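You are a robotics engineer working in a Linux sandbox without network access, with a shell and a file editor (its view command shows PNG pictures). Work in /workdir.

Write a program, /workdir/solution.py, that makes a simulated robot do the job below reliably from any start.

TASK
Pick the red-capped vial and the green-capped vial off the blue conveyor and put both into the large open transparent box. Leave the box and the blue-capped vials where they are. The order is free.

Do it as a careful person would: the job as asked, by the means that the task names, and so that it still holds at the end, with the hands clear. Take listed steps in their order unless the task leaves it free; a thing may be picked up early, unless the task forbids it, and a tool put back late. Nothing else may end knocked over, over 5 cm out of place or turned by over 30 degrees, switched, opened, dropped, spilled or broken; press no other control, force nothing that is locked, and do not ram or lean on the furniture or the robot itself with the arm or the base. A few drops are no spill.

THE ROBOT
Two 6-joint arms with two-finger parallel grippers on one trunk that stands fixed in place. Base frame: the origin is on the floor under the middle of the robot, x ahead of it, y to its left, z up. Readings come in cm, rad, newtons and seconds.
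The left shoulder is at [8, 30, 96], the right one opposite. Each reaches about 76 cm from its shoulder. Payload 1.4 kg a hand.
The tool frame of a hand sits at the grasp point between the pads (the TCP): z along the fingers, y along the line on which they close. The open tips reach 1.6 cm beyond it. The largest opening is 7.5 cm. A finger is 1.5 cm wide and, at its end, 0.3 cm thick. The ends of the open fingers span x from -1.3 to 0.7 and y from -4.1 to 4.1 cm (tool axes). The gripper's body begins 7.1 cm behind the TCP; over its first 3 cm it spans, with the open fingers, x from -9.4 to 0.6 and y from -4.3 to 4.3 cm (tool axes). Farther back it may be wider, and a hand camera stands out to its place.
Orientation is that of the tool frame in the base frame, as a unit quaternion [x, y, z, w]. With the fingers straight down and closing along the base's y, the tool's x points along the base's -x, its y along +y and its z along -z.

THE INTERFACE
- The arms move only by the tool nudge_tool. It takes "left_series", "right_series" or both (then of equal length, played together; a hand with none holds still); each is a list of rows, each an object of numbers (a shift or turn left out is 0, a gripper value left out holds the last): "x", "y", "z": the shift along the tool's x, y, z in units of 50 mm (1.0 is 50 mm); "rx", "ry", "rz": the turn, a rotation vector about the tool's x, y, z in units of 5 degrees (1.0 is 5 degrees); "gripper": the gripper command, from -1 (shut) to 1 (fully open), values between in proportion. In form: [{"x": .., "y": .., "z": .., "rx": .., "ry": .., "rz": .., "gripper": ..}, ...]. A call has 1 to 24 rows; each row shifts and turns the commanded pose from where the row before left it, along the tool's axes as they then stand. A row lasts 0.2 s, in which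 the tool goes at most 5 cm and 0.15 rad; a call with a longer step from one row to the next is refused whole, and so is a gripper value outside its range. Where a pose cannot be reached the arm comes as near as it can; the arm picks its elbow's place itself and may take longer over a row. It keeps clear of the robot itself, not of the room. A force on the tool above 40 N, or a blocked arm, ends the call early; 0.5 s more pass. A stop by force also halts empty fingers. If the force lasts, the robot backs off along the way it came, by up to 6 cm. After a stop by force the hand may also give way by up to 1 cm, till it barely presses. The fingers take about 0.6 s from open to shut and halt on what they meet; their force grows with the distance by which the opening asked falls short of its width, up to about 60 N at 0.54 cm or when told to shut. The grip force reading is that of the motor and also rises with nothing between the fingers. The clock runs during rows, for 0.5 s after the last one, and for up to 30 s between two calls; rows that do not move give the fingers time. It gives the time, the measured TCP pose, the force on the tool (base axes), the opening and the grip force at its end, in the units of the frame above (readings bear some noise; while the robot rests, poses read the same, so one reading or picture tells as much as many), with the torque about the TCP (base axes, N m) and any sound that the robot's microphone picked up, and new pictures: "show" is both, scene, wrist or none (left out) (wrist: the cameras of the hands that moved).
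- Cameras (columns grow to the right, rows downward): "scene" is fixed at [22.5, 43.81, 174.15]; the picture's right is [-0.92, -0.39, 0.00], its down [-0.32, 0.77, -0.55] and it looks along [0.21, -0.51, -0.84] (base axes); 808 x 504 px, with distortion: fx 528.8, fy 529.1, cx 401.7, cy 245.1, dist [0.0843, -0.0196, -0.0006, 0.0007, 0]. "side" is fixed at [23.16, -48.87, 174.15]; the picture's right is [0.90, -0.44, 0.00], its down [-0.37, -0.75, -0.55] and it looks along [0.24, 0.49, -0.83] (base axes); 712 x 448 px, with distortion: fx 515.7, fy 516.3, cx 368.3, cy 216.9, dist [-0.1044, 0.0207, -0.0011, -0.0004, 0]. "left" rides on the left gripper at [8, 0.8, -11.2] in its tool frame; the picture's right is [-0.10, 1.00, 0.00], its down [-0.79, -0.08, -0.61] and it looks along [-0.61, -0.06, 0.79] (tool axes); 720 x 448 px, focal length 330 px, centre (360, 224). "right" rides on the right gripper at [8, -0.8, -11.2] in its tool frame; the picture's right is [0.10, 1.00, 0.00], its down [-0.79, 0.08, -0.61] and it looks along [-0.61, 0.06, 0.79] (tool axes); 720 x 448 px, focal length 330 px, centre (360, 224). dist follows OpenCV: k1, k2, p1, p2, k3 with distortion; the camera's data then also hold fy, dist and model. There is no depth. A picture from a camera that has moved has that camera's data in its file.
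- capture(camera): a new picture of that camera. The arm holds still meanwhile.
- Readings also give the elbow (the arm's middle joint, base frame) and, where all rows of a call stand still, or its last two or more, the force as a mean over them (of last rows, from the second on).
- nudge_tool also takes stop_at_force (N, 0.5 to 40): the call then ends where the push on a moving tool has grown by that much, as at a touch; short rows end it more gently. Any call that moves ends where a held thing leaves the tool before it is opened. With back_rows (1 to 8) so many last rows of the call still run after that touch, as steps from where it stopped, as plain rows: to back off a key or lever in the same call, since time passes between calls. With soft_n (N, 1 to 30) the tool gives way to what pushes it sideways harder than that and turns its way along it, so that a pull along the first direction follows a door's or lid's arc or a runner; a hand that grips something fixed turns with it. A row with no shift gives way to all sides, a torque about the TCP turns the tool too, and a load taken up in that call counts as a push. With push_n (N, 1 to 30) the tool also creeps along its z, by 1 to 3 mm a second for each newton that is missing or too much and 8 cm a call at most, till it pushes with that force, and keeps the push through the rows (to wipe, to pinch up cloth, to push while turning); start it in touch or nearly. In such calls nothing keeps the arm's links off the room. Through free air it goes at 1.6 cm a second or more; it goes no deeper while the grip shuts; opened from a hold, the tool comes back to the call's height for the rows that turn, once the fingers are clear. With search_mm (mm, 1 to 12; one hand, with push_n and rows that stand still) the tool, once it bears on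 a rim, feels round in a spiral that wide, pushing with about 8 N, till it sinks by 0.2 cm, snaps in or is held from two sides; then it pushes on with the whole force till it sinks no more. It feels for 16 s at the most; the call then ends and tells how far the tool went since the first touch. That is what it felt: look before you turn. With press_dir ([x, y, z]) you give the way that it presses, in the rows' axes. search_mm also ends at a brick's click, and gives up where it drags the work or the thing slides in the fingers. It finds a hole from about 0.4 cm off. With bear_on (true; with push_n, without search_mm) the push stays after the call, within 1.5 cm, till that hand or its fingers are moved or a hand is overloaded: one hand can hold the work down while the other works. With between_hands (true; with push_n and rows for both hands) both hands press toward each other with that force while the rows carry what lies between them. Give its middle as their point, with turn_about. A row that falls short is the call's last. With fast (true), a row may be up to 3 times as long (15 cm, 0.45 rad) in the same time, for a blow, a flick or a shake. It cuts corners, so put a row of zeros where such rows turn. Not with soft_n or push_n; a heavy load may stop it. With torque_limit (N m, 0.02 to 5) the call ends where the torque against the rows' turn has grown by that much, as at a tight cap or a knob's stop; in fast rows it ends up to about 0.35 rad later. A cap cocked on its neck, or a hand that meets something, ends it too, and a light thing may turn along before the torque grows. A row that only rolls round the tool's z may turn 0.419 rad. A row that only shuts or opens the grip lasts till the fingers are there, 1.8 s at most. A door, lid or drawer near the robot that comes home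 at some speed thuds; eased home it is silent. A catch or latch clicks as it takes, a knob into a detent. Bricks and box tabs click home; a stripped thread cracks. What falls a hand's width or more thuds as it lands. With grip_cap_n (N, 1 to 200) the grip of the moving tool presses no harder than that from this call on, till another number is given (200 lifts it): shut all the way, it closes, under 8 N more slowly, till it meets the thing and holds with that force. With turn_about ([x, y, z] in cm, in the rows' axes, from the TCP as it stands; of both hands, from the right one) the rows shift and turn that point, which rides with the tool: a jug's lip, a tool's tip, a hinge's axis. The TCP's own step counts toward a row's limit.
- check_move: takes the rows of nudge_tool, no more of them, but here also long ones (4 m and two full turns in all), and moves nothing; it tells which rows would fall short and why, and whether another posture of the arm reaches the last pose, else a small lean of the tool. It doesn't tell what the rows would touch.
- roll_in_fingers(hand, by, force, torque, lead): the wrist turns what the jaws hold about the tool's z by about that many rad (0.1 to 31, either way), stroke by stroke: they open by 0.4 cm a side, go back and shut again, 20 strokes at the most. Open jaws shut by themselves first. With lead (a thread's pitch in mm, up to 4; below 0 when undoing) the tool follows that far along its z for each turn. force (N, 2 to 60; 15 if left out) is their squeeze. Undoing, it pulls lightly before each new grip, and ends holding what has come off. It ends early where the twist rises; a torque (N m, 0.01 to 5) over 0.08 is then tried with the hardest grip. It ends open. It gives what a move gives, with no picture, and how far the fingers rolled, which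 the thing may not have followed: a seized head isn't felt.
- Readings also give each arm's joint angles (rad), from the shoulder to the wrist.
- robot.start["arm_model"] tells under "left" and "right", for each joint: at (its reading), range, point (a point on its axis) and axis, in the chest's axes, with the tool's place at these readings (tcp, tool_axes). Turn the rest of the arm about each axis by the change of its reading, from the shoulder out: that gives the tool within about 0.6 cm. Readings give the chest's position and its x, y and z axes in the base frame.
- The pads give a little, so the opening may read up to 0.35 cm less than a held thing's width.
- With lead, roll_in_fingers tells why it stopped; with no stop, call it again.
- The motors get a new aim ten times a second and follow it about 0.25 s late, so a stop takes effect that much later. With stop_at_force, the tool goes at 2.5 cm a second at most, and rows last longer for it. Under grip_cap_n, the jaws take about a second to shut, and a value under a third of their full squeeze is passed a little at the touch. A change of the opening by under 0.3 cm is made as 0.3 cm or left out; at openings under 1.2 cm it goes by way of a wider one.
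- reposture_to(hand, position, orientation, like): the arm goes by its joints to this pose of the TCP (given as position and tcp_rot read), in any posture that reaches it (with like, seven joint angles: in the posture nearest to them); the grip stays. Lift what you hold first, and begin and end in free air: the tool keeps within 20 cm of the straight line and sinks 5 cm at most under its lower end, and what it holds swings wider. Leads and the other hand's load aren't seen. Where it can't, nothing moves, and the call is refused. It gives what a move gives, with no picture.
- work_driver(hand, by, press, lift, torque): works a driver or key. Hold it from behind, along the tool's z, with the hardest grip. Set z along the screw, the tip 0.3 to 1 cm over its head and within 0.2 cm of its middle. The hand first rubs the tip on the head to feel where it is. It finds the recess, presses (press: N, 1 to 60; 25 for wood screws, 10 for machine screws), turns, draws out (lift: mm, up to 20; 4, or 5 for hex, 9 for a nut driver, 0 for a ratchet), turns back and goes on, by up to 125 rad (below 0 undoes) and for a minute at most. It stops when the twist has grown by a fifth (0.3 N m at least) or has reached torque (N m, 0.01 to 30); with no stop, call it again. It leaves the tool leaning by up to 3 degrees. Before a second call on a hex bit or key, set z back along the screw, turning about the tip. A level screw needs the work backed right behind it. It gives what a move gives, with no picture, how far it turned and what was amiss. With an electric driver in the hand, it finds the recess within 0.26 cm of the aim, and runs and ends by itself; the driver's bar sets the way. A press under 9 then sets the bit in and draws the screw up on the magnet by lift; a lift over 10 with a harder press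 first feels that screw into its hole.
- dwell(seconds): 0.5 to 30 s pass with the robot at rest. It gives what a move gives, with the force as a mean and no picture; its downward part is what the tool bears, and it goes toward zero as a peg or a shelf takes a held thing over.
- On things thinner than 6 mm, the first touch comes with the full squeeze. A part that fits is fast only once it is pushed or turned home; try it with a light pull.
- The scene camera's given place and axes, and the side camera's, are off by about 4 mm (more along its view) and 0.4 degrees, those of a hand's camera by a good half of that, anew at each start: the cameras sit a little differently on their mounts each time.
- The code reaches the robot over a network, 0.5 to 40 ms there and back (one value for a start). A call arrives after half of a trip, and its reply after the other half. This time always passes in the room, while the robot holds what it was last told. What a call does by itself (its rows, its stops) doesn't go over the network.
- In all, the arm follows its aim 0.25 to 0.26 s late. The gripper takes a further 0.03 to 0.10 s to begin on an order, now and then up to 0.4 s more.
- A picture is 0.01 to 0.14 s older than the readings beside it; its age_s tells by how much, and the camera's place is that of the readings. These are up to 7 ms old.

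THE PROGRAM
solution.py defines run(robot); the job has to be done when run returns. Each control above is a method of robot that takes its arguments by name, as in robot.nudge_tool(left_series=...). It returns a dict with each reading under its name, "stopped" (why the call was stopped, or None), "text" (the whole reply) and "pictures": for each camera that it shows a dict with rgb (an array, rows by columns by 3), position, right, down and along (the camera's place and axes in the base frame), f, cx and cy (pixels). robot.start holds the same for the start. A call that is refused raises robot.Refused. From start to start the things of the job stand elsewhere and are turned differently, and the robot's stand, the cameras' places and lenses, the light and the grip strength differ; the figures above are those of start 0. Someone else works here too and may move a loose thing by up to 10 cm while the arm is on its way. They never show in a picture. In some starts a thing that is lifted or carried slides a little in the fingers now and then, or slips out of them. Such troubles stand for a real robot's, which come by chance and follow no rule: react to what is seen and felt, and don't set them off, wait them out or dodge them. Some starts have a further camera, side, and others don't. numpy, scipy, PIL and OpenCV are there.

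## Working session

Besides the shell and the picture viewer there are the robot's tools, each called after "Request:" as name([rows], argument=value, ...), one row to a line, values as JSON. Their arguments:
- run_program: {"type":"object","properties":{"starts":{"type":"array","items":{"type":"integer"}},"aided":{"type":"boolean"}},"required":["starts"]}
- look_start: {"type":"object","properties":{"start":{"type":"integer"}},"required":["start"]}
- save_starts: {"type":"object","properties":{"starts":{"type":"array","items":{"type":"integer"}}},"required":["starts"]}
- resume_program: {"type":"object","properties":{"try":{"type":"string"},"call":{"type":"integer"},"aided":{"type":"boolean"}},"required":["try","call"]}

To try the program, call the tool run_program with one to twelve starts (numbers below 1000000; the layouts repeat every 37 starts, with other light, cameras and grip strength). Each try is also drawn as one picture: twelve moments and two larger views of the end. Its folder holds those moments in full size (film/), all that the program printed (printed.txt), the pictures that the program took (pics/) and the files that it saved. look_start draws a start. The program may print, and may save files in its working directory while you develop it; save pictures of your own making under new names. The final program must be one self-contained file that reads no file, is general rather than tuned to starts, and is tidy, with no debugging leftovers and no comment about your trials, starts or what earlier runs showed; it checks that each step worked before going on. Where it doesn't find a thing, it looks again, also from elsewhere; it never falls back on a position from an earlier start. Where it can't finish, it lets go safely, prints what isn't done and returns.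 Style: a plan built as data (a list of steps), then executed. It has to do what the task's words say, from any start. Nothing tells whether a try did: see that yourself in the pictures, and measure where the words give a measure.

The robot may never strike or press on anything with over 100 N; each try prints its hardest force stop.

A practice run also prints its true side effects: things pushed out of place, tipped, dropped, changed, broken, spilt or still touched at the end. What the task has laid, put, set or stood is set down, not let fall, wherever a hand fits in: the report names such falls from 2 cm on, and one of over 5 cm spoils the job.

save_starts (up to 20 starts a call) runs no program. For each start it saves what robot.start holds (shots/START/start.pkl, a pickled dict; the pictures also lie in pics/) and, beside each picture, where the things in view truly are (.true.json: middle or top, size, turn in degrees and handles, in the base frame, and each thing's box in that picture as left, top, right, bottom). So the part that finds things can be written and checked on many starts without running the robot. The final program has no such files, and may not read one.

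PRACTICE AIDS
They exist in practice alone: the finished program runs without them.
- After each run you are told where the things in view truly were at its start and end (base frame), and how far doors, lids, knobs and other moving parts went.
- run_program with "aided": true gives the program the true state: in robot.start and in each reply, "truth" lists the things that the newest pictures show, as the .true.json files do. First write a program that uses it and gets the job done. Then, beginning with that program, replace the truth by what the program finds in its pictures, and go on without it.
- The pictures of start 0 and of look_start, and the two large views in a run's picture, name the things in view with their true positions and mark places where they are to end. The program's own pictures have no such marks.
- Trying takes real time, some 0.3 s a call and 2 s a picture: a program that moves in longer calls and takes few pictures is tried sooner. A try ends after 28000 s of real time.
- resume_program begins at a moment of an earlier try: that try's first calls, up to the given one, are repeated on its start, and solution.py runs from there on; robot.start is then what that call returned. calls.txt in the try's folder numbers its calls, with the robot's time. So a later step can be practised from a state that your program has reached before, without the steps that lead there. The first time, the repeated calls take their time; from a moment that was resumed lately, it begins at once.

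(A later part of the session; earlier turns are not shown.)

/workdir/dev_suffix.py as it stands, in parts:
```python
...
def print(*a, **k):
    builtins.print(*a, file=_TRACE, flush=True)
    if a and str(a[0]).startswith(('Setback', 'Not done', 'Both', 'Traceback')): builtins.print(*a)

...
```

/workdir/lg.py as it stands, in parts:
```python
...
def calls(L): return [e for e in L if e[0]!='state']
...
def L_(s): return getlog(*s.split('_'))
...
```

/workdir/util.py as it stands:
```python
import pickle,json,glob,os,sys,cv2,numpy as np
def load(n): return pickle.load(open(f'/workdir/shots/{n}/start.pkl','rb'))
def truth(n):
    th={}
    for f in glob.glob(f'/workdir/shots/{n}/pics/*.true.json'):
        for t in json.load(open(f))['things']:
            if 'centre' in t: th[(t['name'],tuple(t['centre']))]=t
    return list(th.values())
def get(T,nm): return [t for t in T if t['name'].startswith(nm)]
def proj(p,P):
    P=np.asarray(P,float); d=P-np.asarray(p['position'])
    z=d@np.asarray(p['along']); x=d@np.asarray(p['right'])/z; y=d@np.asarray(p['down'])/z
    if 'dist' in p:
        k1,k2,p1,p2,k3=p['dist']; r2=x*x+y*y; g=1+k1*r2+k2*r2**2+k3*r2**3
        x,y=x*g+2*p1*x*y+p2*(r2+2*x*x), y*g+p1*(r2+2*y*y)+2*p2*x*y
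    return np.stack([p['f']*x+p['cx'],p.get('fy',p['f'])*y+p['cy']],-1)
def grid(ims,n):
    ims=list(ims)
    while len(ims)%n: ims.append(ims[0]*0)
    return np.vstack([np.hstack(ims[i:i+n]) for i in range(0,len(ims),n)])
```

```bash
cd /workdir; cat src/d_arm.py; cat show.py; ls runs/014_start169 runs/014_start169/pics | head -80; sed -n 88,104p runs/014_start169/calls.txt | cut -c1-250
```

```text
# ---------------------------------------------------------------- the arms

def hand_axes(heading, tilt, lean=0.0):
    """Tool axes with the fingers tilted from straight down towards a heading, then leant sideways."""
    angles = np.stack(np.broadcast_arrays(heading, lean, np.pi - tilt), axis=-1)
    return Rotation.from_euler("ZXY", angles).as_matrix()


def hand_points(side, opening):
    """Points on the parts of a hand that come near the work, in tool axes: (fingers, camera with stalk)."""
    fingers = [(0.6, y, -6.4) for y in np.linspace(-5, 5, 9)]
    for z in np.linspace(1.55, -6.4, 11):
        back = np.interp(z, [-6.4, -4.5, -2.0, 0.0, 1.55], [-7.5, -4.8, -2.6, -1.35, -0.7])
        thick = np.interp(z, [-5.3, -1.4, 1.55], [2.4, 0.62, 0.3])
        fingers += [(x, sign * (opening / 2 + y), z) for x in np.linspace(back, 0.7, 3)
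                    for y in (0, thick) for sign in (1, -1)]
    middle = np.array([8.7, 0.87 if side == "left" else -0.87, -12.15])
    cube = np.array(list(itertools.product((-1.15, 0, 1.15), repeat=3))) @ turn([0, -0.657, 0]).T
    stalk = np.linspace(middle, [-1.0, 0, -13.0], 9)
    camera = np.vstack([middle + cube] + [stalk + [0, y, 0.65] for y in (-0.6, 0.6)])
    return np.array(fingers), camera


def carried(points, places, axes):
    """Points given in tool axes, for a tool at each of these poses."""
    return points @ np.swapaxes(axes, -1, -2) + places[..., None, :]


class Reach:
    """Which poses an arm can take, from the lengths and ranges in its model."""

    def __init__(self, start, side):
        model = start["arm_model"][side]
        points = np.array(model["point"]) + start["chest position"]
        pivot, shoulder, elbow, wrist, swing, roll = points[[0, 1, 3, 4, 5, 6]]
        tcp, tool = np.array(model["tcp"]) + start["chest position"], np.array(model["tool_axes"]).T
        knuckle = roll + tool[:, 2] * ((swing - roll) @ tool[:, 2])
        self.pivot = pivot[:2]
        self.shoulder = np.array([np.linalg.norm(shoulder[:2] - pivot[:2]), shoulder[2]])
        self.knuckle = tool.T @ (knuckle - tcp)
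        self.upper, self.fore, self.palm = np.linalg.norm([elbow - shoulder, wrist - elbow, knuckle - wrist], axis=1)
        bend = np.arccos(unit(wrist - elbow) @ unit(knuckle - wrist))
        self.most_bend = bend + model["range"][4][1] - model["at"][4]

    def heading(self, point):
        return np.arctan2(*(point[:2] - self.pivot)[::-1])

    def slack(self, places, axes):
        """About how many cm these poses are inside the arm's limits."""
        knuckle, fingers = places + axes @ self.knuckle, axes[..., 2]
        offset = knuckle[..., :2] - self.pivot
        pointing = np.stack([np.sum(fingers[..., :2] * unit(offset), axis=-1), fingers[..., 2]], axis=-1)
        in_plane = np.stack([np.linalg.norm(offset, axis=-1), knuckle[..., 2]], axis=-1)
        wrist = in_plane - self.palm * unit(pointing) - self.shoulder
        span = np.linalg.norm(wrist, axis=-1)
        forearm = np.arctan2(wrist[..., 0], wrist[..., 1]) + np.arccos(
            np.clip((self.fore ** 2 + span ** 2 - self.upper ** 2) / (2 * self.fore * span), -1, 1))
        bend = np.arctan2(pointing[..., 0], pointing[..., 1]) % (2 * np.pi) - forearm
        return np.min([self.upper + self.fore - span, 10 * (self.most_bend - bend),
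                       10 * (np.linalg.norm(pointing, axis=-1) - 0.3)], axis=0)


class Hand:
    """One arm. Its poses are true ones: the readings, put right by what its camera has seen."""

    def __init__(self, robot, side):
        self.robot, self.side, self.reply = robot, side, robot.start
        self.reach = Reach(robot.start, side)
        self.shift, self.twist = np.zeros(3), np.eye(3)
        self.doubt = np.diag([0.9] * 3 + [0.06] * 3) ** 2
        self.home = self.read()[0]
        self.inward = -np.sign(self.home[1])
        self.parked = True
        self.held = None        # the vial in its fingers, in tool axes

    def read(self):
        return (np.array(self.reply[f"{self.side}_position"]),
                Rotation.from_quat(self.reply[f"{self.side}_tcp_rot"]).as_matrix())

    def pose(self):
        place, axes = self.read()
        return place + self.shift, axes @ self.twist

    @property
    def width(self):
        return self.reply[f"{self.side}_width"]

    @property
    def holds(self):
        return self.held is not None and self.width > 0.6

    def slack(self, places, axes):
        return self.reach.slack(places - self.shift, axes @ self.twist.T)

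    def within_reach(self, place, axes, slack=LEAST_SLACK):
        """These axes, tilted further just as far as the place needs."""
        tilted = axes @ turn(np.outer(np.arange(0, 0.9, 0.005), [0, -1, 0]))
        slacks = self.slack(place, tilted)
        return tilted[np.argmax(slacks >= min(slack, slacks.max()))]

    def above(self, place, axes, margin=2.5):
        """The pose over a place at which the hand and what it holds pass the box's rim by a margin."""
        points = np.vstack(hand_points(self.side, self.width))
        for _ in range(4):
            lowest = min((points @ axes[2]).min(), self.held.lowest(axes[2]) if self.held else 0)
            place = at_height(place[:2], BELT_Z + BOX_HEIGHT + margin - lowest)
            axes = self.within_reach(place, axes)
        return place, axes

    def lookout(self, point):
        """A pose from which the hand's camera has a good view of a point on the belt."""
        heading, distance = self.reach.heading(point), np.linalg.norm(point[:2] - self.reach.pivot)
        place = self.reach.pivot + np.clip(distance - 12, 34, 56) * np.array([np.cos(heading), np.sin(heading)])
        return self.above(place, hand_axes(heading, TILTS[0]), 4.0)

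    def play(self, rows, **options):
        for first in range(0, len(rows), 24):
            self.reply = self.robot.nudge_tool(**{f"{self.side}_series": rows[first:first + 24]}, **options)
            if self.reply["stopped"]:
                raise Setback(f"the {self.side} hand was stopped: {self.reply['stopped']}")

    def follow(self, poses, step):
        """Shift and turn the hand's aim as these poses lead from one to the next."""
        self.parked = False
        rows = []
        for (start, start_axes), (end, end_axes) in zip(poses, poses[1:]):
            rotation = self.twist @ turn_between(start_axes, end_axes)
            count = int(max(np.linalg.norm(end - start) / step, np.linalg.norm(rotation) / 0.08)) + 1
            for index in range(count):
                axes = start_axes @ self.twist.T @ turn(rotation * index / count)
                values = np.r_[axes.T @ (end - start) / 5, np.degrees(rotation) / 5] / count
                rows.append(dict(zip(("x", "y", "z", "rx", "ry", "rz"), values.tolist())))
        self.play(rows)

    def move(self, place, axes, step=2.5):
        """Go to a pose in a straight line, tilting where the reach asks for it."""
        start, start_axes = self.pose()
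        rotation = turn_between(start_axes, axes)
        count = int(max(np.linalg.norm(place - start) / step, np.linalg.norm(rotation) / 0.08)) + 1
        poses = [(start, start_axes)]
        for share in np.arange(1, count + 1) / count:
            point = start + share * (place - start)
            poses.append((point, self.within_reach(point, start_axes @ turn(share * rotation), 0.8 * LEAST_SLACK)))
        growth = min(np.linalg.norm(place - start) + 20 * np.linalg.norm(rotation), 30)
        self.doubt = self.doubt + np.diag([0.04 + 0.008 * growth] * 3 + [0.003 + 0.0008 * growth] * 3) ** 2
        self.follow(poses, step)

    def gap_to(self, place):
        """The way to a place: ahead along the arm, to its left, and up."""
        return (place - self.pose()[0]) @ turn(self.reach.heading(place) * UP)

    def settle(self, place, axes, within):
        """Work off what the joints' friction leaves of a move, in small steps and without pressing on a hindrance."""
        axes = self.within_reach(place, axes, 0.8 * LEAST_SLACK)
        wound = np.zeros(3)
        for _ in range(16):
            now, now_axes = self.pose()
            gap, rotation = self.gap_to(place), turn_between(now_axes, axes)
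            off, askew = np.abs(gap) > within, np.linalg.norm(rotation) > 0.05
            if not off.any() and not askew:
                break
            limit = np.maximum(SMALL_STEP, 0.4 * np.abs(gap))
            step = turn(self.reach.heading(place) * UP) @ np.clip(gap * off, -limit, limit)
            if wound @ step > 2.6 * np.linalg.norm(step):
                break
            self.follow([(now, now_axes), (now + step, now_axes @ turn(0.5 * askew * rotation))], 0.3)
            wound += now + step - self.pose()[0]

    def creep(self, place, axes, within):
        """Go slowly to a pose among the things on the belt, the last bit in small steps."""
        now = self.pose()[0]
        way = place - now + UP * np.clip(now[2] - place[2], 0, 1.1 - within[2])
        if np.linalg.norm(way) > 0.5:
            self.move(now + way, axes, step=0.4)
        self.settle(place, axes, within)

    def rise(self, margin=2.5):
        """Go straight up until clear of everything on the belt."""
        now, axes = self.pose()
        place, axes = self.above(now, axes, margin)
        if place[2] > now[2] + 0.3:
            self.move(place, axes, step=1.0)
            self.settle(place, axes, ROUGHLY)

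    def travel(self, place, axes, margin=2.5):
        self.rise(margin)
        self.move(place, axes)
        self.settle(place, axes, ROUGHLY)

    def park(self):
        if not self.parked:
            self.travel(*self.above(self.home, hand_axes(self.reach.heading(self.home), TILTS[0]), 4.0))
            self.parked = True

    def pause(self, **options):
        self.play([{"x": 0.0}], **options)

    def open_to(self, opening):
        self.play([{"gripper": 2 * opening / FULL_OPENING - 1}, {"x": 0.0}])

    def shut(self):
        self.play([{"gripper": -1.0}] + [{"x": 0.0}] * 3, grip_cap_n=GRIP_FORCE)

    def look(self, world):
        """The hand camera's view, its pose put right by the caps on the map."""
        self.pause(show="wrist")
        view = View(self.reply["pictures"][self.side], close=True)
        place, axes = self.read()
        error = np.r_[self.shift, axes @ Rotation.from_matrix(self.twist).as_rotvec()]
        error, self.doubt, _ = align(view, place, *world.marks(), error, self.doubt)
        self.shift, self.twist = error[:3], turn(axes.T @ error[3:])
        return view.corrected(error, place)

from lg import *
# show.py run_start n n n : hand pictures, upright
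ims=[]; cur=None
for a in sys.argv[1:]:
    if '_' in a: C=calls(L_(a)); continue
    for k,p in C[int(a)][2]['pictures'].items():
        im=pic(p)['rgb']; im=im[::-1,::-1] if k in SIDES else im
        im=cv2.resize(im,(720,448))[:,:,::-1].copy(); cv2.putText(im,f'{a} {k}',(5,20),0,.7,(0,255,255),2); ims.append(im)
cv2.imwrite('v/show.png',grid(ims,2))
runs/014_start169:
calls.txt
film
film.png
log.pkl
pics
printed.txt
solution.py
trace.txt

runs/014_start169/pics:
000_left.json
000_left.png
000_right.json
000_right.png
000_scene.json
000_scene.png
000_side.json
000_side.png
001_scene.json
001_scene.png
002_side.json
002_side.png
007_scene.json
007_scene.png
008_side.json
008_side.png
009_right.json
009_right.png
015_scene.json
015_scene.png
016_side.json
016_side.png
017_right.json
017_right.png
021_right.json
021_right.png
023_right.json
023_right.png
026_right.json
026_right.png
031_right.json
031_right.png
037_right.json
037_right.png
042_right.json
042_right.png
044_scene.json
044_scene.png
045_side.json
045_side.png
046_right.json
046_right.png
047_right.json
047_right.png
051_right.json
051_right.png
053_right.json
053_right.png
056_right.json
056_right.png
071_scene.json
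071_scene.png
072_side.json
072_side.png
073_right.json
073_right.png
075_scene.json
075_scene.png
076_side.json
076_side.png
077_right.json
077_right.png
082_scene.json
082_scene.png
083_side.json
083_side.png
084_right.json
084_right.png
088_right.json
88 131.7 s nudge_tool
89 132.6 s nudge_tool
90 133.7 s nudge_tool
91 134.5 s nudge_tool
92 135.2 s nudge_tool
93 136.0 s nudge_tool
94 137.2 s nudge_tool
95 138.2 s nudge_tool
96 138.9 s nudge_tool
97 139.6 s nudge_tool
98 141.7 s nudge_tool
99 143.4 s nudge_tool
100 146.8 s nudge_tool
101 146.8 s capture
102 147.0 s capture
103 152.3 s nudge_tool
104 152.3 s capture
```

```bash
cd /workdir; cat src/c_world.py; cat dev_suffix.py
```

```text
# ---------------------------------------------------------------- the map

@dataclass(frozen=True)
class Vial:
    """The middle of a vial's cap, and the direction from its foot to its cap."""
    cap: np.ndarray
    axis: np.ndarray

    @property
    def foot(self):
        return self.cap - CAP_UP * self.axis

    @property
    def middle(self):
        return self.foot + VIAL_HEIGHT / 2 * self.axis

    @property
    def standing(self):
        return self.axis[2] > 0.7

    @property
    def width(self):
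        """What it measures between the pads, if it is given in tool axes."""
        return VIAL_HEIGHT if abs(self.axis[1]) > 0.7 else 2 * VIAL_RADIUS

    def carried_to(self, place, axes):
        """A vial given in tool axes, for a tool at this pose."""
        return Vial(place + axes @ self.cap, axes @ self.axis)

    def lowest(self, up):
        """The least height of its points along these directions."""
        upright = np.abs(up @ self.axis)
        return up @ self.middle - VIAL_HEIGHT / 2 * upright - VIAL_RADIUS * np.sqrt(np.maximum(1 - upright ** 2, 0))

    def distance(self, points):
        offset = points - self.middle
        along = offset @ self.axis
        radial = np.sqrt(np.maximum(np.sum(offset ** 2, axis=-1) - along ** 2, 0))
        return outside(radial - VIAL_RADIUS, np.abs(along) - VIAL_HEIGHT / 2)


def outside(one, other):
    """The distance from a solid, given the distances from it in two directions at right angles."""
    return np.hypot(np.maximum(one, 0), np.maximum(other, 0)) + np.minimum(np.maximum(one, other), 0)


def outside_box(box, points):
    """How far the points lie outside the box's footprint."""
    return outside(*np.moveaxis(np.abs(box.local(points)) - BOX_HALF, -1, 0))


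def least_distance(point, groups):
    return np.linalg.norm(np.vstack(groups) - point, axis=1).min(initial=np.inf)


def box_shift(one, other):
    """About how far the outline of one box lies from that of another."""
    return np.abs(outside_box(other, one.world(BOX_HALF * [[1, 1], [1, -1], [-1, 1], [-1, -1]]))).max()


class World:
    """What is known of the things on the belt, in the scene camera's measure."""

    def __init__(self):
        self.blues = np.zeros((0, 3))
        self.glimpses = np.zeros((0, 3))    # of blue caps that have shown only once
        self.vials = {}
        self.box = None
        self.last_views = {}        # for each colour, the latest close view that showed its cap

    def marks(self):
        """The caps by which a camera can find its pose, and their colours."""
        standing = {colour: vial for colour, vial in self.vials.items() if vial.standing}
        return (np.vstack([self.blues] + [vial.cap for vial in standing.values()]),
                ["blue"] * len(self.blues) + list(standing))

    def place_of(self, name):
        if name == "box":
            return self.box and self.box.origin
        return self.vials[name].cap[:2] if name in self.vials else None

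    def agrees_with(self, earlier):
        """Whether the box and the vials are still about where an earlier map has them."""
        return box_shift(earlier.box, self.box) < 0.6 and all(
            np.linalg.norm(vial.middle - self.vials[colour].middle) < 0.6 for colour, vial in earlier.vials.items())

    def copy(self):
        world = copy.copy(self)
        world.vials = dict(self.vials)
        return world

    def in_box(self, colour):
        return (self.box is not None and colour in self.vials
                and outside_box(self.box, self.vials[colour].middle) < -BOX_WALL)

    def ground(self, points):
        """The height of what a thing at these points would rest on."""
        inside = outside_box(self.box, points) < 0 if self.box else np.zeros(points.shape[:-1])
        return BELT_Z + BOX_FLOOR * inside

    def clearance(self, points, without, beside=None):
        """The distance of the points from all vials but one and from the box's walls.

        If they are to be on the same side of the wall as the places beside, it is negative on the other side.
        """
        offset = outside_box(self.box, points) + BOX_WALL / 2
        side = np.sign(offset if beside is None else outside_box(self.box, beside) + BOX_WALL / 2)
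        gap = outside(side * offset - BOX_WALL / 2, points[..., 2] - BELT_Z - BOX_HEIGHT)
        low = points[..., 2] < BELT_Z + VIAL_HEIGHT + 2.5
        if len(self.blues):
            aside = cKDTree(self.blues[:, :2]).query(points[low][:, :2])[0] - VIAL_RADIUS
            over = points[low][:, 2] - BELT_Z - VIAL_HEIGHT
            gap[low] = np.minimum(gap[low], outside(aside - 0.2, over - 0.2))
        for colour, vial in self.vials.items():
            if colour != without:
                gap[low] = np.minimum(gap[low], vial.distance(points[low]))
        return gap

    def note_blues(self, view, sure):
        """Add the blue vials of a view from above. Unless it is sure they must show twice: an arm has blue spots."""
        others = [point for colour in COLOURS for point in standing_caps(view, colour)]
        for point in standing_caps(view, "blue"):
            boxed = self.box and outside_box(self.box, point) < 0
            if least_distance(point, [self.blues] + others) > 1.3 and not boxed:
                if sure or least_distance(point, [self.glimpses]) < 0.5:
                    self.blues = np.vstack([self.blues, point])
                else:
                    self.glimpses = np.vstack([self.glimpses, point])

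    def note_box(self, views):
        """Follow the box, wherever it has got to; tells whether it showed."""
        faint, clear = 0.25 + 0.1 * len(views), 0.5 + 0.1 * len(views)
        kept, kept_score = fit_box(views, self.box) if self.box else (None, 0.0)
        for area in ([(self.box.origin, 24.0)] if self.box else []) + [(WORK_MIDDLE, WORK_RADIUS)]:
            found, score = search_box(views, self.blues, *area)
            if score > max(kept_score + 0.12, clear):
                self.box = found
                return True
            if kept_score > max(score - 0.12, faint):
                self.box = kept if kept_score > clear else self.box
                return True
        return False

    def confirm_vial(self, colour, views):
        """Tells whether a vial shows where the map has it, and refines its place."""
        known = self.vials[colour]
        sightings = cap_sightings(views, colour, known.cap)
        if sightings:
            self.place_vial(colour, known, sightings, 0.25)
        return bool(sightings)

    def place_vial(self, colour, guess, sightings, spread):
        place = at_height(guess.cap[:2], self.ground(guess.cap) + (CAP_UP if guess.standing else VIAL_RADIUS))
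        axis = UP if guess.standing else unit(guess.axis * [1, 1, 0])
        self.vials[colour] = Vial(triangulate(place, spread, axis, sightings), axis)
        self.last_views.update((colour, view) for view, _, _ in sightings if view.close)

    def note_vial(self, colour, views):
        """Follow a vial, wherever it has got to, standing or lying; tells whether it showed."""
        known = self.vials.get(colour)
        guesses = [] if known is None else [(known.cap, known.standing, 0.25, 0.8)]
        stood = known is None or known.standing
        for view, standing in itertools.product(views, (True, False)):
            for blob in view.blobs(colour):
                place = view.onto(blob[:2], BELT_Z + (CAP_UP if standing else VIAL_RADIUS))
                if (np.linalg.norm(place[:2] - WORK_MIDDLE) < WORK_RADIUS - 15 and view.rays(blob[:2])[2] < -0.2
                        and max(amid_belt(other, place[None])[0] for other in views) > 0.1):
                    guesses.append((place, standing, 1.0, 0.2 * (standing == stood)))
        earlier = [self.last_views[colour]] if colour in self.last_views else []
        best, best_score = None, 0.0
        for place, standing, spread, bonus in guesses:
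            sightings = cap_sightings(views, colour, place)
            score = bonus + sum(weight for _, _, weight in sightings)
            if sightings and score > 0.5:
                score += sum(0.3 * weight for _, _, weight in cap_sightings(earlier, colour, place))
                if score > best_score:
                    best, best_score = (place, standing, sightings, spread), score
        if best:
            place, standing, sightings, spread = best
            axis = UP if standing else lying_axis(sightings + cap_sightings(earlier, colour, place), place[2])
            self.place_vial(colour, Vial(place, axis), sightings, spread)
        return best is not None


def cap_sightings(views, colour, place):
    """(view, blob, weight) for each view that shows a cap at this place. Shade makes a cap's blob smaller."""
    sightings = []
    for view in views:
        blobs = view.blobs(colour)
        if len(blobs) and view.depth(place) > 4:
            gaps = np.linalg.norm(blobs[:, :2] - view.project(place), axis=1) / view.scale(place)
            sizes = np.log(blobs[:, 2] / view.cap_area(place))
            weights = np.exp(-0.5 * (gaps / 0.55) ** 2 - 0.5 * (sizes / np.where(sizes > 0, 0.5, 0.75)) ** 2)
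            weights *= np.minimum(blobs[:, 3] / 0.2, 1)
            if weights.max() > 0.2:
                sightings.append((view, blobs[weights.argmax()], weights.max() * (2 if view.close else 1)))
    return sightings


def triangulate(place, spread, axis, sightings):
    """The cap's middle that agrees best with its sightings and with a guess of its place."""
    information = np.diag(1 / np.array([spread, spread, 0.12]) ** 2)
    total = information @ place
    for view, blob, _ in sightings:
        ray = view.rays(blob[:2])
        point, across, along = view.place + ray * np.linalg.norm(place - view.place), 0.07 if view.close else 0.2, 50.0
        if view.close and ray[2] < -0.25:
            middle, misfit = fit_cap(view, blob, axis)
            if misfit < 0.03 and np.linalg.norm(middle - place) < 1.5:
                point, across, along = middle, 0.04, 0.025 * view.depth(middle)
        weight = np.eye(3) / across ** 2 + np.outer(ray, ray) * (1 / along ** 2 - 1 / across ** 2)
        information, total = information + weight, total + weight @ point
    return np.linalg.solve(information, total)


def lying_axis(sightings, height):
    """The direction of a lying vial: its body is a streak without belt colour that leads to its cap."""
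    angles = np.arange(0, 2 * np.pi, 0.05)
    axes = at_height(np.c_[np.cos(angles), np.sin(angles)], 0.0)
    aside = np.cross(UP, axes)[:, None]
    score = 0
    for view, blob, weight in sightings:
        body = view.onto(blob[:2], height) - axes[:, None] * np.linspace(0.8, 3.3, 12)[:, None]
        inner, outer = (np.mean([view.sample(view.blueness, body + aside * offset) for offset in offsets], axis=(0, 2))
                        for offsets in ((-0.5, 0, 0.5), (-1.9, -1.4, 1.4, 1.9)))
        score = score + weight * (outer - inner)
    return axes[np.argmax(ndimage.gaussian_filter1d(score, 3, mode="wrap"))]


# ======================= DEV ONLY =======================
import pickle, time, traceback
np.set_printoptions(linewidth=220, suppress=True, precision=2)
_LOG, _TRUTH, _N = [], {}, [0]
NO_SIDE = False
FAULT = None
#OPTIONS

import builtins
_TRACE = open('trace.txt', 'w')
def print(*a, **k):
    builtins.print(*a, file=_TRACE, flush=True)
    if a and str(a[0]).startswith(('Setback', 'Not done', 'Both', 'Traceback')): builtins.print(*a)

class _Robot:
    def __init__(self, robot):
        self._r, self.start, self.Refused = robot, robot.start, robot.Refused
        if NO_SIDE:
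            self.start = dict(self.start); self.start['pictures'] = {k: v for k, v in self.start['pictures'].items() if k != 'side'}
        self._note('start', {}, self.start)
    def _note(self, name, kw, rep):
        rep2 = dict(rep)
        if rep.get('pictures'):
            rep2['pictures'] = {k: dict(p, rgb=cv2.imencode('.png', p['rgb'])[1]) for k, p in rep['pictures'].items()}
        _LOG.append((name, kw, rep2))
        for t in rep.get('truth') or []:
            if 'centre' in t: _TRUTH[t['name'].split('-')[0].split(' ')[-1]] = t
    def __getattr__(self, name):
        def call(**kw):
            rep = getattr(self._r, name)(**kw); _N[0] += 1
            self._note(name, kw, rep)
            if 'out of reach' in rep.get('text', '') or rep.get('stopped'): print('   !!', _N[0], rep.get('stopped'), [l for l in rep['text'].split('\n') if 'reach' in l or 'clear' in l])
            return rep
        return call

def _desc(s):
    if s is None: return 'None'
    e = Rotation.from_matrix(s.axes).as_euler('ZXY', degrees=True)
    return '%s h%.0f t%.0f l%.0f o%.1f c %.2f' % (s.place, e[0], (180 - e[2]) % 360, e[1], s.opening, s.cost)

def _wrap(owner, name, after, before=None):
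    get = (lambda: globals()[name]) if owner is None else (lambda: getattr(owner, name))
    old = get()
    def new(*a, **k):
        if before: before(*a, **k)
        t0 = time.process_time(); r = old(*a, **k); after(r, time.process_time() - t0, *a, **k); return r
    new.__name__ = name
    if owner is None: globals()[name] = new
    else: setattr(owner, name, new)

_M = [0]
def _a_align(r, dt, *a): _M[0] = r[2]
_wrap(None, 'align', _a_align)
def _a_look(r, dt, h, w):
    print('   look #%d %s at %s n=%d shift %s twist %s sd %s w %.2f F %s %.1fs' % (_N[0], h.side[0], h.pose()[0], _M[0], h.shift, np.degrees(Rotation.from_matrix(h.twist).as_rotvec()), np.sqrt(np.diag(h.doubt))[:3], h.width, h.reply[h.side + '_force'], dt))
    _LOG.append(('state', _N[0], dict(side=h.side, shift=h.shift.copy(), twist=h.twist.copy(), doubt=h.doubt.copy(), blues=w.blues.copy(), vials={c: (v.cap, v.axis) for c, v in w.vials.items()}, box=w.box and (w.box.x, w.box.y, w.box.yaw), held=h.held and (h.held.cap, h.held.axis))))
_wrap(Hand, 'look', _a_look)
_S = [0]
def _a_settle(r, dt, h, place, axes, within):
    g = h.gap_to(place); zs = [e[2][h.side + '_position'][2] + h.shift[2] - place[2] for e in [e for e in _LOG if e[0] != 'state'][_S[0]:] if h.side + '_position' in e[2]]
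    if np.any(abs(g) > within) or within[2] < 0.5: print('   settle #%d %s %s z %s' % (_N[0], 'LEFT' if np.any(abs(g) > within) else 'ok', g, np.array(zs)))
_wrap(Hand, 'settle', _a_settle, lambda *a: _S.__setitem__(0, _N[0]))
def _a_vial(r, dt, w, c, views):
    v = w.vials.get(c); t = _TRUTH.get(c)
    print('   vial %s %s %s seen %d/%d %s' % (c, v and v.cap, v and ('' if v.standing else v.axis), r, len(views), '' if t is None or v is None else 'true %s tilt %s d %s' % (t['centre'], t['tilt'], v.middle[:2] - t['centre'][:2])))
_wrap(World, 'note_vial', _a_vial); _wrap(World, 'confirm_vial', _a_vial)
def _a_box(r, dt, w, views):
    t = _TRUTH.get('box')
    print('   box %s %s scores %s %s %.1fs' % (r, w.box and '%s %.1f' % (w.box.origin, np.degrees(w.box.yaw) % 180), w.box and [round(float(box_score([v], w.box)), 2) for v in views], '' if t is None or w.box is None else 'd %s %.1f' % (w.box.origin - t['centre'][:2], (np.degrees(w.box.yaw) - t['yaw'] + 90) % 180 - 90), dt))
_wrap(World, 'note_box', _a_box)
_wrap(None, 'best_order', lambda r, dt, *a: print('ORDER', [(h.side, c) for h, c in r], '%.1fs' % dt))
_wrap(Job, 'check_hold', lambda r, dt, j, h, c: print('   hold', h.held.cap, h.held.axis, 'foot', h.pose()[0] + h.pose()[1] @ h.held.foot, _TRUTH.get(c, {}).get('foot_top_z'), _TRUTH.get(c, {}).get('tilt'), 'gf', h.reply[h.side + '_gripper_force']))
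for _s in ('survey', 'approach', 'descend', 'grip', 'lift', 'carry', 'carry_back', 'lower', 'release', 'check_placed', 'verify', 'get_clear'):
    _wrap(Job, _s, (lambda s: lambda r, dt, j, *a: print('  stance', _desc(j.pick if s == 'approach' else j.down)) if s in ('approach', 'carry') else None)(_s),
          (lambda s: lambda j, *a: print(s.upper(), '#%d' % _N[0], *[getattr(x, 'side', x) for x in a]))(_s))

# ---- injected faults, to practise the recovery
_DONE = set()
def _rng(j): return np.random.default_rng(int(j.robot.start['pictures']['scene']['rgb'].sum() % 100000))
def _once(key):
    new = key not in _DONE; _DONE.add(key); return new
def _victim(j): return COLOURS[_rng(j).integers(2)]
def _drop(j, h, c):
    if FAULT == 'drop' and c == _victim(j) and _once('drop'):
        r = _rng(j); r.random(3); p, ax = h.pose(); d = set_down(j.world, h, c, h.held)
        share = r.uniform(0, 0.6); h.move(at_height((p + share * (d.place - p))[:2], p[2] - (3 if share < 0.15 else 0) * 0), ax @ turn([r.normal() * 0.25, 0, r.normal() * 0.25]))
        builtins.print('INJECTED drop', c, 'at', h.pose()[0]); h.open_to(3.0); h.shut()
_wrap(Job, 'carry', lambda *a: None, _drop)
def _shift(j, v):
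    a = _rng(j).uniform(0, 6.3); return _rng(j).uniform(3, 9) * np.array([np.cos(a), np.sin(a), 0])
def _move_box(j, h, c):
    if FAULT == 'box' and _once('box'):
        d = _shift(j, None); j.world.box = Frame(*(j.world.box.origin + d[:2] * 0.7), j.world.box.yaw); builtins.print('INJECTED box', d * 0.7)
_wrap(Job, 'carry', lambda *a: None, _move_box)
def _move_vial(j, h, choose, margin):
    if FAULT == 'box' and not h.held and _once('vial'):
        d = _shift(j, None); d *= -np.sign(d[0])
        for c, v in list(j.world.vials.items()): j.world.vials[c] = Vial(v.cap + d, v.axis)
        builtins.print('INJECTED vial', d)
_wrap(Job, 'hover', lambda *a: None, _move_vial)

_run = run
def run(robot):
    try:
        _run(_Robot(robot))
    except Exception:
        print(traceback.format_exc()); raise
    finally:
        pickle.dump(_LOG, open('log.pkl', 'wb'))
```

```bash
cd /workdir; python show.py 14_169 80 82 93 101; cat lg.py; python - <<'E'
from lg import *
C=calls(L_('14_169'))
for n in range(80,103):
    name,kw,rep=C[n]
    tr={t['name']:(t.get('centre'),t.get('tilt')) for t in rep.get('truth') or [] if 'green' in t['name'] or 'box' in t['name']}
    print(n,name,rep.get('right_position'),rep.get('right_width'),rep.get('right_force'),rep.get('right_gripper_force'),tr)
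print(C[98][2]['text'])
E
```

```text
from util import *
exec(''.join(open(f).read() for f in sorted(glob.glob('/workdir/src/*.py'))))
np.set_printoptions(linewidth=220,suppress=True,precision=2)
def getlog(run):
    d=glob.glob(f'/workdir/runs/{int(run):03d}_*')[0]
    return pickle.load(open(d+'/log.pkl','rb'))
def pic(p): return dict(p,rgb=cv2.imdecode(p['rgb'],1))
def calls(L): return [e for e in L if e[0]!='state']
def commanded(L,side):
    C=calls(L); p=np.array(C[0][2][side+'_position']); R=Rotation.from_quat(C[0][2][side+'_tcp_rot']).as_matrix()
    for i,(name,kw,rep) in enumerate(C):
        if side+'_series' in kw:
            for r in kw[side+'_series']:
                p=p+R@np.array([r.get(k,0) for k in 'xyz'])*5; R=R@turn(np.radians([5*r.get(k,0) for k in ('rx','ry','rz')]))
            yield i,kw,rep,p,R
def getlog(run,start=None):
    d=glob.glob(f'/workdir/runs/{int(run):03d}_start{"*" if start is None else start}')[0]
    return pickle.load(open(d+'/log.pkl','rb'))
def L_(s): return getlog(*s.split('_'))
def handviews(L):
    C=calls(L)
    for e in L:
        if e[0]!='state': continue
        st=e[2]; side=st['side']; rep=C[e[1]][2]; raw=View(pic(rep['pictures'][side]),True)
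        p=np.array(rep[side+'_position']); R=Rotation.from_quat(rep[side+'_tcp_rot']).as_matrix()
        yield e[1],st,rep,raw.corrected(np.r_[st['shift'],R@Rotation.from_matrix(st['twist']).as_rotvec()],p),p+st['shift'],R@st['twist']
80 nudge_tool [70.73, -19.69, 96.4] 2.83 [1.3, 0.8, 1.0] 0.1 {'transparent box': ([65.0, -11.2, 92.3], 0), 'green-capped vial': ([72.1, -19.8, 91.2], 0)}
81 nudge_tool [70.73, -19.63, 94.85] 2.83 [8.2, 0.8, 1.4] 0.0 {'transparent box': ([65.0, -11.2, 92.3], 0), 'green-capped vial': ([72.1, -19.8, 91.2], 0)}
82 nudge_tool [70.73, -19.63, 94.83] 2.86 [6.0, 0.8, 2.0] 0.3 {'transparent box': ([65.0, -11.2, 92.3], 0), 'green-capped vial': ([72.1, -19.8, 91.2], 0)}
83 nudge_tool [70.9, -19.61, 94.63] 2.83 [9.3, 1.0, 1.4] 0.2 {'transparent box': ([65.0, -11.2, 92.3], 0), 'green-capped vial': ([72.1, -19.8, 91.2], 0)}
84 nudge_tool [71.04, -19.66, 94.49] 2.86 [9.6, 1.5, 1.9] 0.2 {'transparent box': ([65.0, -11.2, 92.3], 0), 'green-capped vial': ([72.1, -19.8, 91.2], 0)}
85 nudge_tool [71.09, -19.53, 94.45] 2.86 [9.5, 1.2, 2.6] 0.3 {'transparent box': ([65.0, -11.2, 92.3], 0), 'green-capped vial': ([72.1, -19.8, 91.2], 0)}
86 nudge_tool [71.07, -19.57, 94.46] 2.86 [13.6, 1.8, 3.6] 0.6 {'transparent box': ([65.0, -11.2, 92.3], 0), 'green-capped vial': ([72.1, -19.8, 91.2], 0)}
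87 nudge_tool [70.97, -19.52, 94.39] 2.86 [2.8, 0.9, 1.7] 0.1 {'transparent box': ([64.9, -11.2, 92.3], 0), 'green-capped vial': ([72.1, -19.8, 91.2], 0)}
88 nudge_tool [71.0, -19.51, 94.37] 2.86 [7.5, 0.4, 2.8] 0.3 {'transparent box': ([64.9, -11.2, 92.3], 0), 'green-capped vial': ([72.1, -19.8, 91.2], 0)}
89 nudge_tool [71.04, -19.56, 94.35] 2.86 [9.6, 1.8, 3.1] 0.7 {'transparent box': ([64.9, -11.2, 92.3], 0), 'green-capped vial': ([72.1, -19.8, 91.2], 0)}
90 nudge_tool [70.54, -19.52, 94.32] 2.86 [6.4, 0.1, 2.1] 0.2 {'transparent box': ([64.6, -11.1, 92.3], 0), 'green-capped vial': ([72.1, -19.8, 91.2], 0)}
91 nudge_tool [70.57, -19.57, 94.27] 2.86 [3.9, 0.5, 2.8] 0.2 {'transparent box': ([64.6, -11.1, 92.3], 0), 'green-capped vial': ([72.1, -19.8, 91.2], 0)}
92 nudge_tool [70.61, -19.6, 94.18] 2.86 [4.2, 1.0, 3.6] 0.6 {'transparent box': ([64.6, -11.1, 92.3], 0), 'green-capped vial': ([72.1, -19.8, 91.2], 0)}
93 nudge_tool [70.61, -19.6, 94.18] 2.86 [4.8, 0.5, 3.1] 0.5 {'transparent box': ([64.6, -11.1, 92.3], 0), 'green-capped vial': ([72.1, -19.8, 91.2], 0)}
94 nudge_tool [70.7, -19.54, 94.06] 2.86 [-5.3, -1.8, 1.2] 0.6 {'transparent box': ([64.6, -11.1, 92.3], 0), 'green-capped vial': ([72.1, -19.8, 91.2], 0)}
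95 nudge_tool [70.7, -19.51, 94.05] 2.86 [-0.9, -1.2, 2.6] 0.0 {'transparent box': ([64.6, -11.1, 92.3], 0), 'green-capped vial': ([72.1, -19.8, 91.2], 0)}
96 nudge_tool [70.92, -19.56, 93.87] 2.86 [4.5, -0.8, 4.9] 0.2 {'transparent box': ([64.6, -11.1, 92.3], 0), 'green-capped vial': ([72.1, -19.8, 91.2], 0)}
97 nudge_tool [70.68, -19.49, 93.81] 2.86 [-8.7, -1.7, 0.2] 0.2 {'transparent box': ([64.4, -11.0, 92.3], 0), 'green-capped vial': ([72.1, -19.8, 91.2], 0)}
98 nudge_tool [70.81, -19.52, 93.89] 0.0 [0.1, -0.3, 0.1] 0.0 {'transparent box': ([64.4, -11.0, 92.3], 0), 'green-capped vial': ([75.2, -17.8, 91.2], 0)}
99 nudge_tool [70.66, -19.57, 99.49] 0.0 [-11.9, -0.9, -3.4] 0.0 {'transparent box': ([64.4, -11.0, 92.3], 0), 'green-capped vial': ([75.2, -17.8, 91.2], 0)}
100 nudge_tool [38.85, -30.58, 100.87] 0.0 [6.0, 0.8, 2.4] 0.0 {'transparent box': ([64.4, -11.0, 92.3], 0), 'green-capped vial': ([75.2, -17.8, 91.2], 0), 'box of nitrile gloves': ([60.8, -67.9, 89.3], 0)}
101 capture None None None None {'transparent box': ([64.4, -11.0, 92.3], 0), 'green-capped vial': ([75.2, -17.8, 91.2], 0), 'box of nitrile gloves': ([60.8, -67.9, 89.3], 0)}
102 capture None None None None {'transparent box': ([64.4, -11.0, 92.3], 0), 'green-capped vial': ([75.2, -17.8, 91.2], 0), 'box of nitrile gloves': ([60.8, -67.9, 89.3], 0)}
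time_s: 141.7
left_position: [39.72, 29.88, 88.81]
left_tcp_rot: [0.003, 1.0, -0.004, 0.001]
left_force: [-0.8, 0.5, 0.6]
left_mean force: [0.38, -0.03, 0.07]
left_ft_torque: [-0.03, 0.05, 0.0]
left_width: 7.5
left_gripper_force: 0.1
left_joint angles: [0.0, 0.463, 0.0, 1.62, 1.058, 1.564, -0.003]
left_elbow: [19.79, 29.99, 119.62]
right_position: [70.81, -19.52, 93.89]
right_tcp_rot: [0.123, 0.887, 0.141, 0.423]
right_force: [0.1, -0.3, 0.1]
right_mean force: [-4.8, -1.47, 1.64]
right_ft_torque: [0.01, -0.05, 0.02]
right_width: 0.0
right_gripper_force: 0.0
right_joint angles: [0.12, 0.965, 0.0, 0.827, 0.426, 1.522, 0.421]
right_elbow: [29.52, -27.09, 111.01]
right joints allow a turn about the tool's z of: [1.571, -2.443]
chest position: [0.0, -0.0, 96.0]
chest axes: [[1.0, 0.0, 0.0], [0.0, 1.0, 0.0], [0.0, 0.0, 1.0]]
stopped in row 1 (right hand): the held thing left the tool; the commanded pose is now the measured one
```

View /workdir/v/show.png

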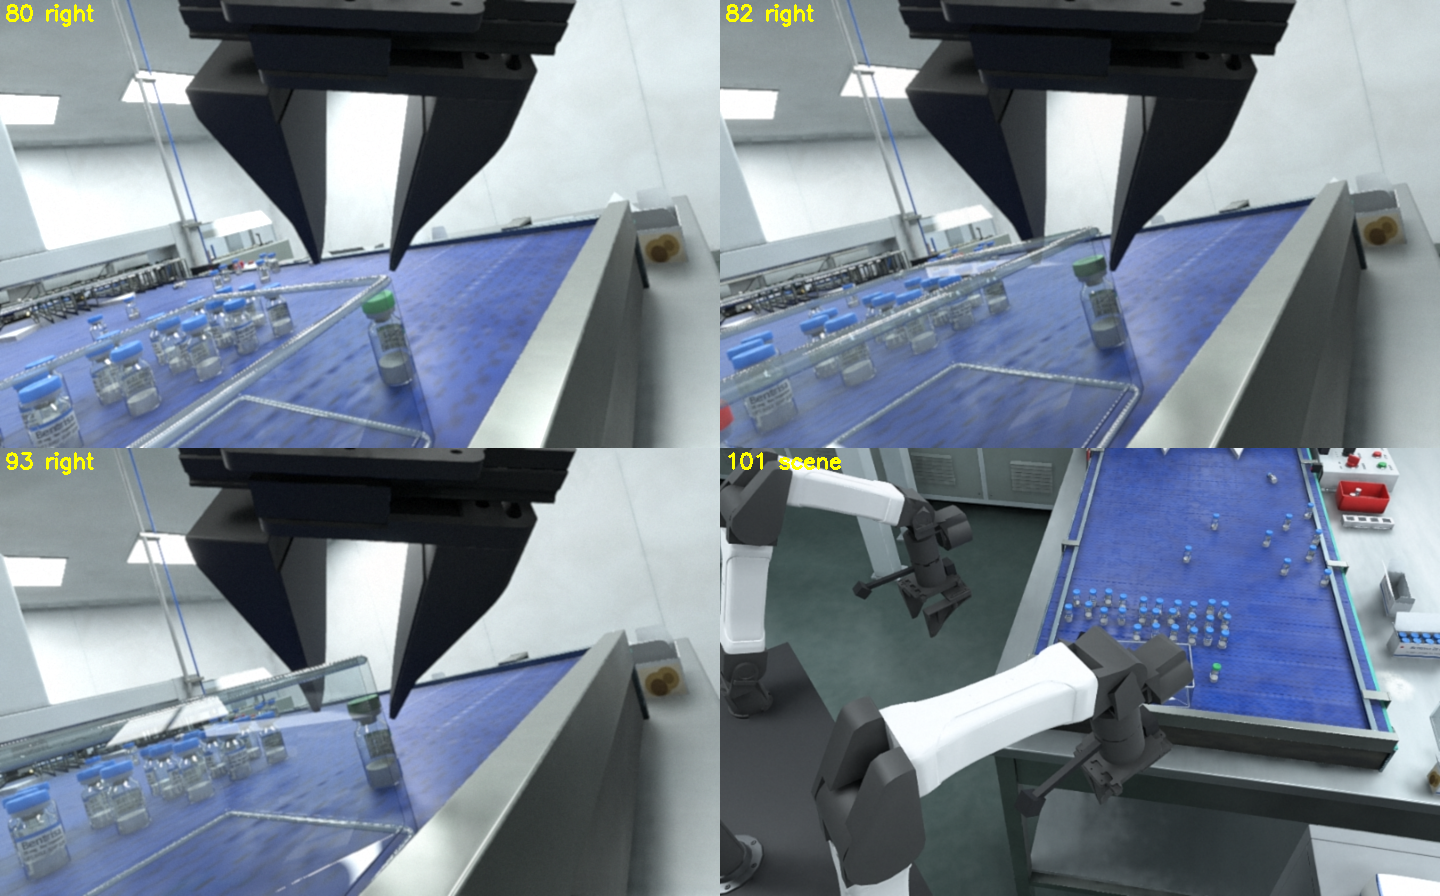

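```bash
cd /workdir; cat a9.py e11.py e8.py; ls runs | tr '\n' ' '; grep -h "stance" runs/01[0-4]*/trace.txt | grep -v " l0 \| l-0 " | head -40
```

```text
from lg import *
rows=[]
for d in sorted(glob.glob('runs/%s_start*'%sys.argv[1])):
    L=pickle.load(open(d+'/log.pkl','rb')); n=-1; st={}
    for k,e in enumerate(L):
        if e[0]=='state': st[e[2]['side']]=e[2]; continue
        n+=1
        if 'grip_cap_n' in e[1]:
            side='left' if 'left_series' in e[1] else 'right'; s=st[side]; prev=[x for x in L[:k] if x[0]!='state' and side+'_position' in x[2]][-1][2]
            p=np.array(prev[side+'_position'])+s['shift']; R=Rotation.from_quat(prev[side+'_tcp_rot']).as_matrix()@s['twist']
            if not s['vials']: continue
            c,(cap,ax)=min(s['vials'].items(),key=lambda kv:np.linalg.norm(kv[1][0]-p))
            if ax[2]<0.7: continue
            zs=np.arange(89.5,94,0.02); q=(at_height(np.tile(cap[:2],(len(zs),1)),0)+np.outer(zs,UP)-p)@R
            inside=(q[:,0]<0.7)&(q[:,2]<1.55)&(q[:,0]>-1.3)
            eu=Rotation.from_matrix(R).as_euler('ZXY',degrees=True); lo=zs[inside].min() if inside.any() else 99
            rows.append((lo,d[5:],c,(180-eu[2])%360,eu[1],q[inside][0,2] if inside.any() else 9,e[2][side+'_width'],e[2][side+'_gripper_force']))
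for r in sorted(rows): print('%.2f %-16s %-5s t%2.0f l%3.0f z%.2f w %.2f F %.0f'%r)
# the most room that can be had at the tight layouts
from util import *
exec(''.join(open(f'src/{f}.py').read() for f in ['a_head','b_view','c_world','d_arm','e_plan']))
from t3 import frame
np.set_printoptions(linewidth=200,suppress=True,precision=2)
BL=np.load('blues.npy'); BL=BL[BL[:,0]>5]
class Rb: pass
rng=np.random.default_rng(0)
for n in [1,15,21,36,5,16]:
    r=Rb(); r.start=load(n); T=truth(n); g,A=frame(n%37); w=World(); w.blues=at_height(BL@A+g,CAP_Z)
    b=get(T,'transp')[0]; w.box=Frame(*b['centre'][:2],np.radians(b['yaw']))
    for c in COLOURS: w.vials[c]=Vial(at_height(get(T,c)[0]['centre'][:2],CAP_Z),UP)
    h=Hand(r,'right'); v=w.vials['green']; print(n,'vial to box',outside_box(w.box,v.cap))
    N=200000
    for padz,minslack,maxlean,lift,op in [(0.45,0.8,10,0.25,2.5),(0.45,0.3,10,0.25,2.5),(0.9,0.8,10,0.25,2.5),(0.9,0.3,10,.25,2.5),(0.45,0.8,25,.25,2.5),(0.9,0.3,25,.25,3.0),(0.0,0.8,10,.25,2.5)]:
        sw=rng.uniform(-1.3,1.3,N); t=rng.uniform(0.6,1.3,N); l=np.radians(rng.uniform(-maxlean,maxlean,N))
        ax=hand_axes(h.reach.heading(v.cap)+sw,t,l); PM=np.array([-0.1,0,padz])
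        ov=np.min((PAD_CORNER-PM)[::2]/np.abs(ax[:,2,::2]),axis=1)
        pl=v.foot+np.outer(GRIP_HEIGHT+lift+ov,UP)-ax@PM
        s=h.slack(pl,ax); k=(s>minslack)&(s<minslack+1.0); pl,ax,sw,t,l,s=pl[k],ax[k],sw[k],t[k],l[k],s[k]
        f,c=(carried(p,pl,ax) for p in hand_points('right',op))
        rf=w.clearance(f,'green',carried(PAD_END[None],pl,ax)).min(1); rc=w.clearance(c,'green').min(1)-0.2; low=c[...,2].min(1)
        out=''
        for lim in (90.1,91.3):
            room=np.where(low>lim,np.minimum(rf,rc),-9); i=room.argmax()
            out+=' | sw %3.0f t %2.0f l %3.0f fing %.2f cam %.2f low %.1f'%(np.degrees(sw[i]),np.degrees(t[i]),np.degrees(l[i]),rf[i],rc[i],low[i])
        print('   ',padz,minslack,maxlean,out)
# offline planner on the layouts: standing, and lying at random
from util import *
import time
exec(''.join(open(f'src/{f}.py').read() for f in ['a_head','b_view','c_world','d_arm','e_plan']))
from t3 import frame
np.set_printoptions(linewidth=200,suppress=True,precision=1)
BL=np.load('blues.npy'); BL=BL[BL[:,0]>5]
class Rb: pass
def desc(h,s):
    if s is None: return 'None'
    e=Rotation.from_matrix(s.axes).as_euler('ZXY',degrees=True)
    return 'sw%4.0f t%3.0f l%3.0f o%.1f c%5.1f'%(e[0]-np.degrees(h.reach.heading(s.place)),(180-e[2])%360,e[1],s.opening,s.cost)
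rng=np.random.default_rng(0); lying='lying' in sys.argv
for n in [int(a) for a in sys.argv[1:] if a.isdigit()] or range(37):
    r=Rb(); r.start=load(n); T=truth(n); g,A=frame(n%37); w=World(); w.blues=at_height(BL@A+g,CAP_Z)
    b=get(T,'transp')[0]; w.box=Frame(*b['centre'][:2],np.radians(b['yaw']))
    for c in COLOURS: w.vials[c]=Vial(at_height(get(T,c)[0]['centre'][:2],CAP_Z),UP)
    t0=time.time(); out=f'{n:2d}'
    for c in ['green','red']:
        if lying:
            p=w.vials[c].cap[:2]
            for k in range(99):
                a=rng.uniform(0,6.3); ax=np.array([np.cos(a),np.sin(a),0]); v=Vial(at_height(p+rng.normal(size=2)*2,BELT_Z+.8)+1.64*ax,ax)
                pts=np.array([v.cap,v.foot,v.middle])
                if w.clearance(pts,c).min()>0.8 and outside_box(w.box,v.middle)>0: break
            w.vials[c]=v
        cost,gp,dn,h=min((transfer(w,h,c)+(h,) for h in [Hand(r,s) for s in SIDES]),key=lambda o:o[0]); out+=f' | {h.side[0]} {desc(h,gp)} > {desc(h,dn)}'
        if gp: w.vials[c]=in_fingers(w.vials[c],gp.place,gp.axes).carried_to(dn.place,dn.axes)
    print(out,'%.0fs'%(time.time()-t0),flush=True)
003_start0 004_start0 005_start0 006_start1 006_start2 006_start3 006_start4 006_start5 006_start6 007_start1 007_start10 007_start11 007_start15 007_start3 007_start7 007_start8 007_start9 008_start16 008_start17 008_start19 008_start20 008_start21 008_start22 008_start23 008_start28 008_start32 008_start36 009_start1012 009_start126 009_start2013 009_start28 009_start30014 009_start40018 009_start500024 009_start77 010_start126 010_start38 010_start52 010_start58 010_start75 010_start95 011_start49 011_start50 011_start51 011_start55 011_start61 011_start62 011_start63 011_start64 011_start66 011_start67 012_start0 012_start12 012_start17 012_start2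 012_start22 012_start4 012_start6 012_start9 013_start17 013_start19 013_start28 013_start3 013_start33 013_start35 013_start7 013_start8 014_start112 014_start132 014_start149 014_start169 014_start38 014_start58 014_start75 014_start89   stance [64.43  8.14 92.77] h-81 t52 l20 o3.8 c 2.91
  stance [ 71.32 -19.86  92.63] h1 t56 l-10 o3.8 c 19.08
  stance [ 71.39 -19.83  93.3 ] h-21 t52 l20 o3.8 c 10.34
  stance [ 70.95 -18.93  92.72] h-13 t52 l10 o3.8 c 20.12
  stance [ 71.7  -19.33  93.09] h-13 t48 l20 o3.8 c 18.82
  stance [ 68.37 -16.32  92.72] h12 t52 l10 o3.8 c 0.65
  stance [ 72.5  -20.31  92.71] h8 t52 l10 o3.8 c 0.77
  stance [ 69.24 -22.44  92.89] h7 t44 l10 o3.8 c 0.26
  stance [ 72.44 -20.28  93.35] h-22 t48 l20 o3.8 c 18.39
  stance [ 71.85 -19.1   93.38] h-6 t48 l20 o2.9 c 14.50
  stance [ 74.85 -17.17  92.91] h-4 t56 l20 o3.8 c 10.28
  stance [ 76.83 -17.87  93.05] h40 t64 l-20 o3.8 c 40.59
  stance [ 73.67 -21.88  93.07] h45 t56 l-10 o2.3 c 9.18
  stance [ 71.32 -19.9   93.25] h-6 t52 l20 o2.9 c 22.48
  stance [ 72.08 -13.09  92.87] h37 t56 l-10 o2.3 c 8.05
```

```bash
cd /workdir; for r in 10 11 14; do python a9.py $r; done 2>&1 | cut -c1-160 | head -120
```

```text
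(no output)
```

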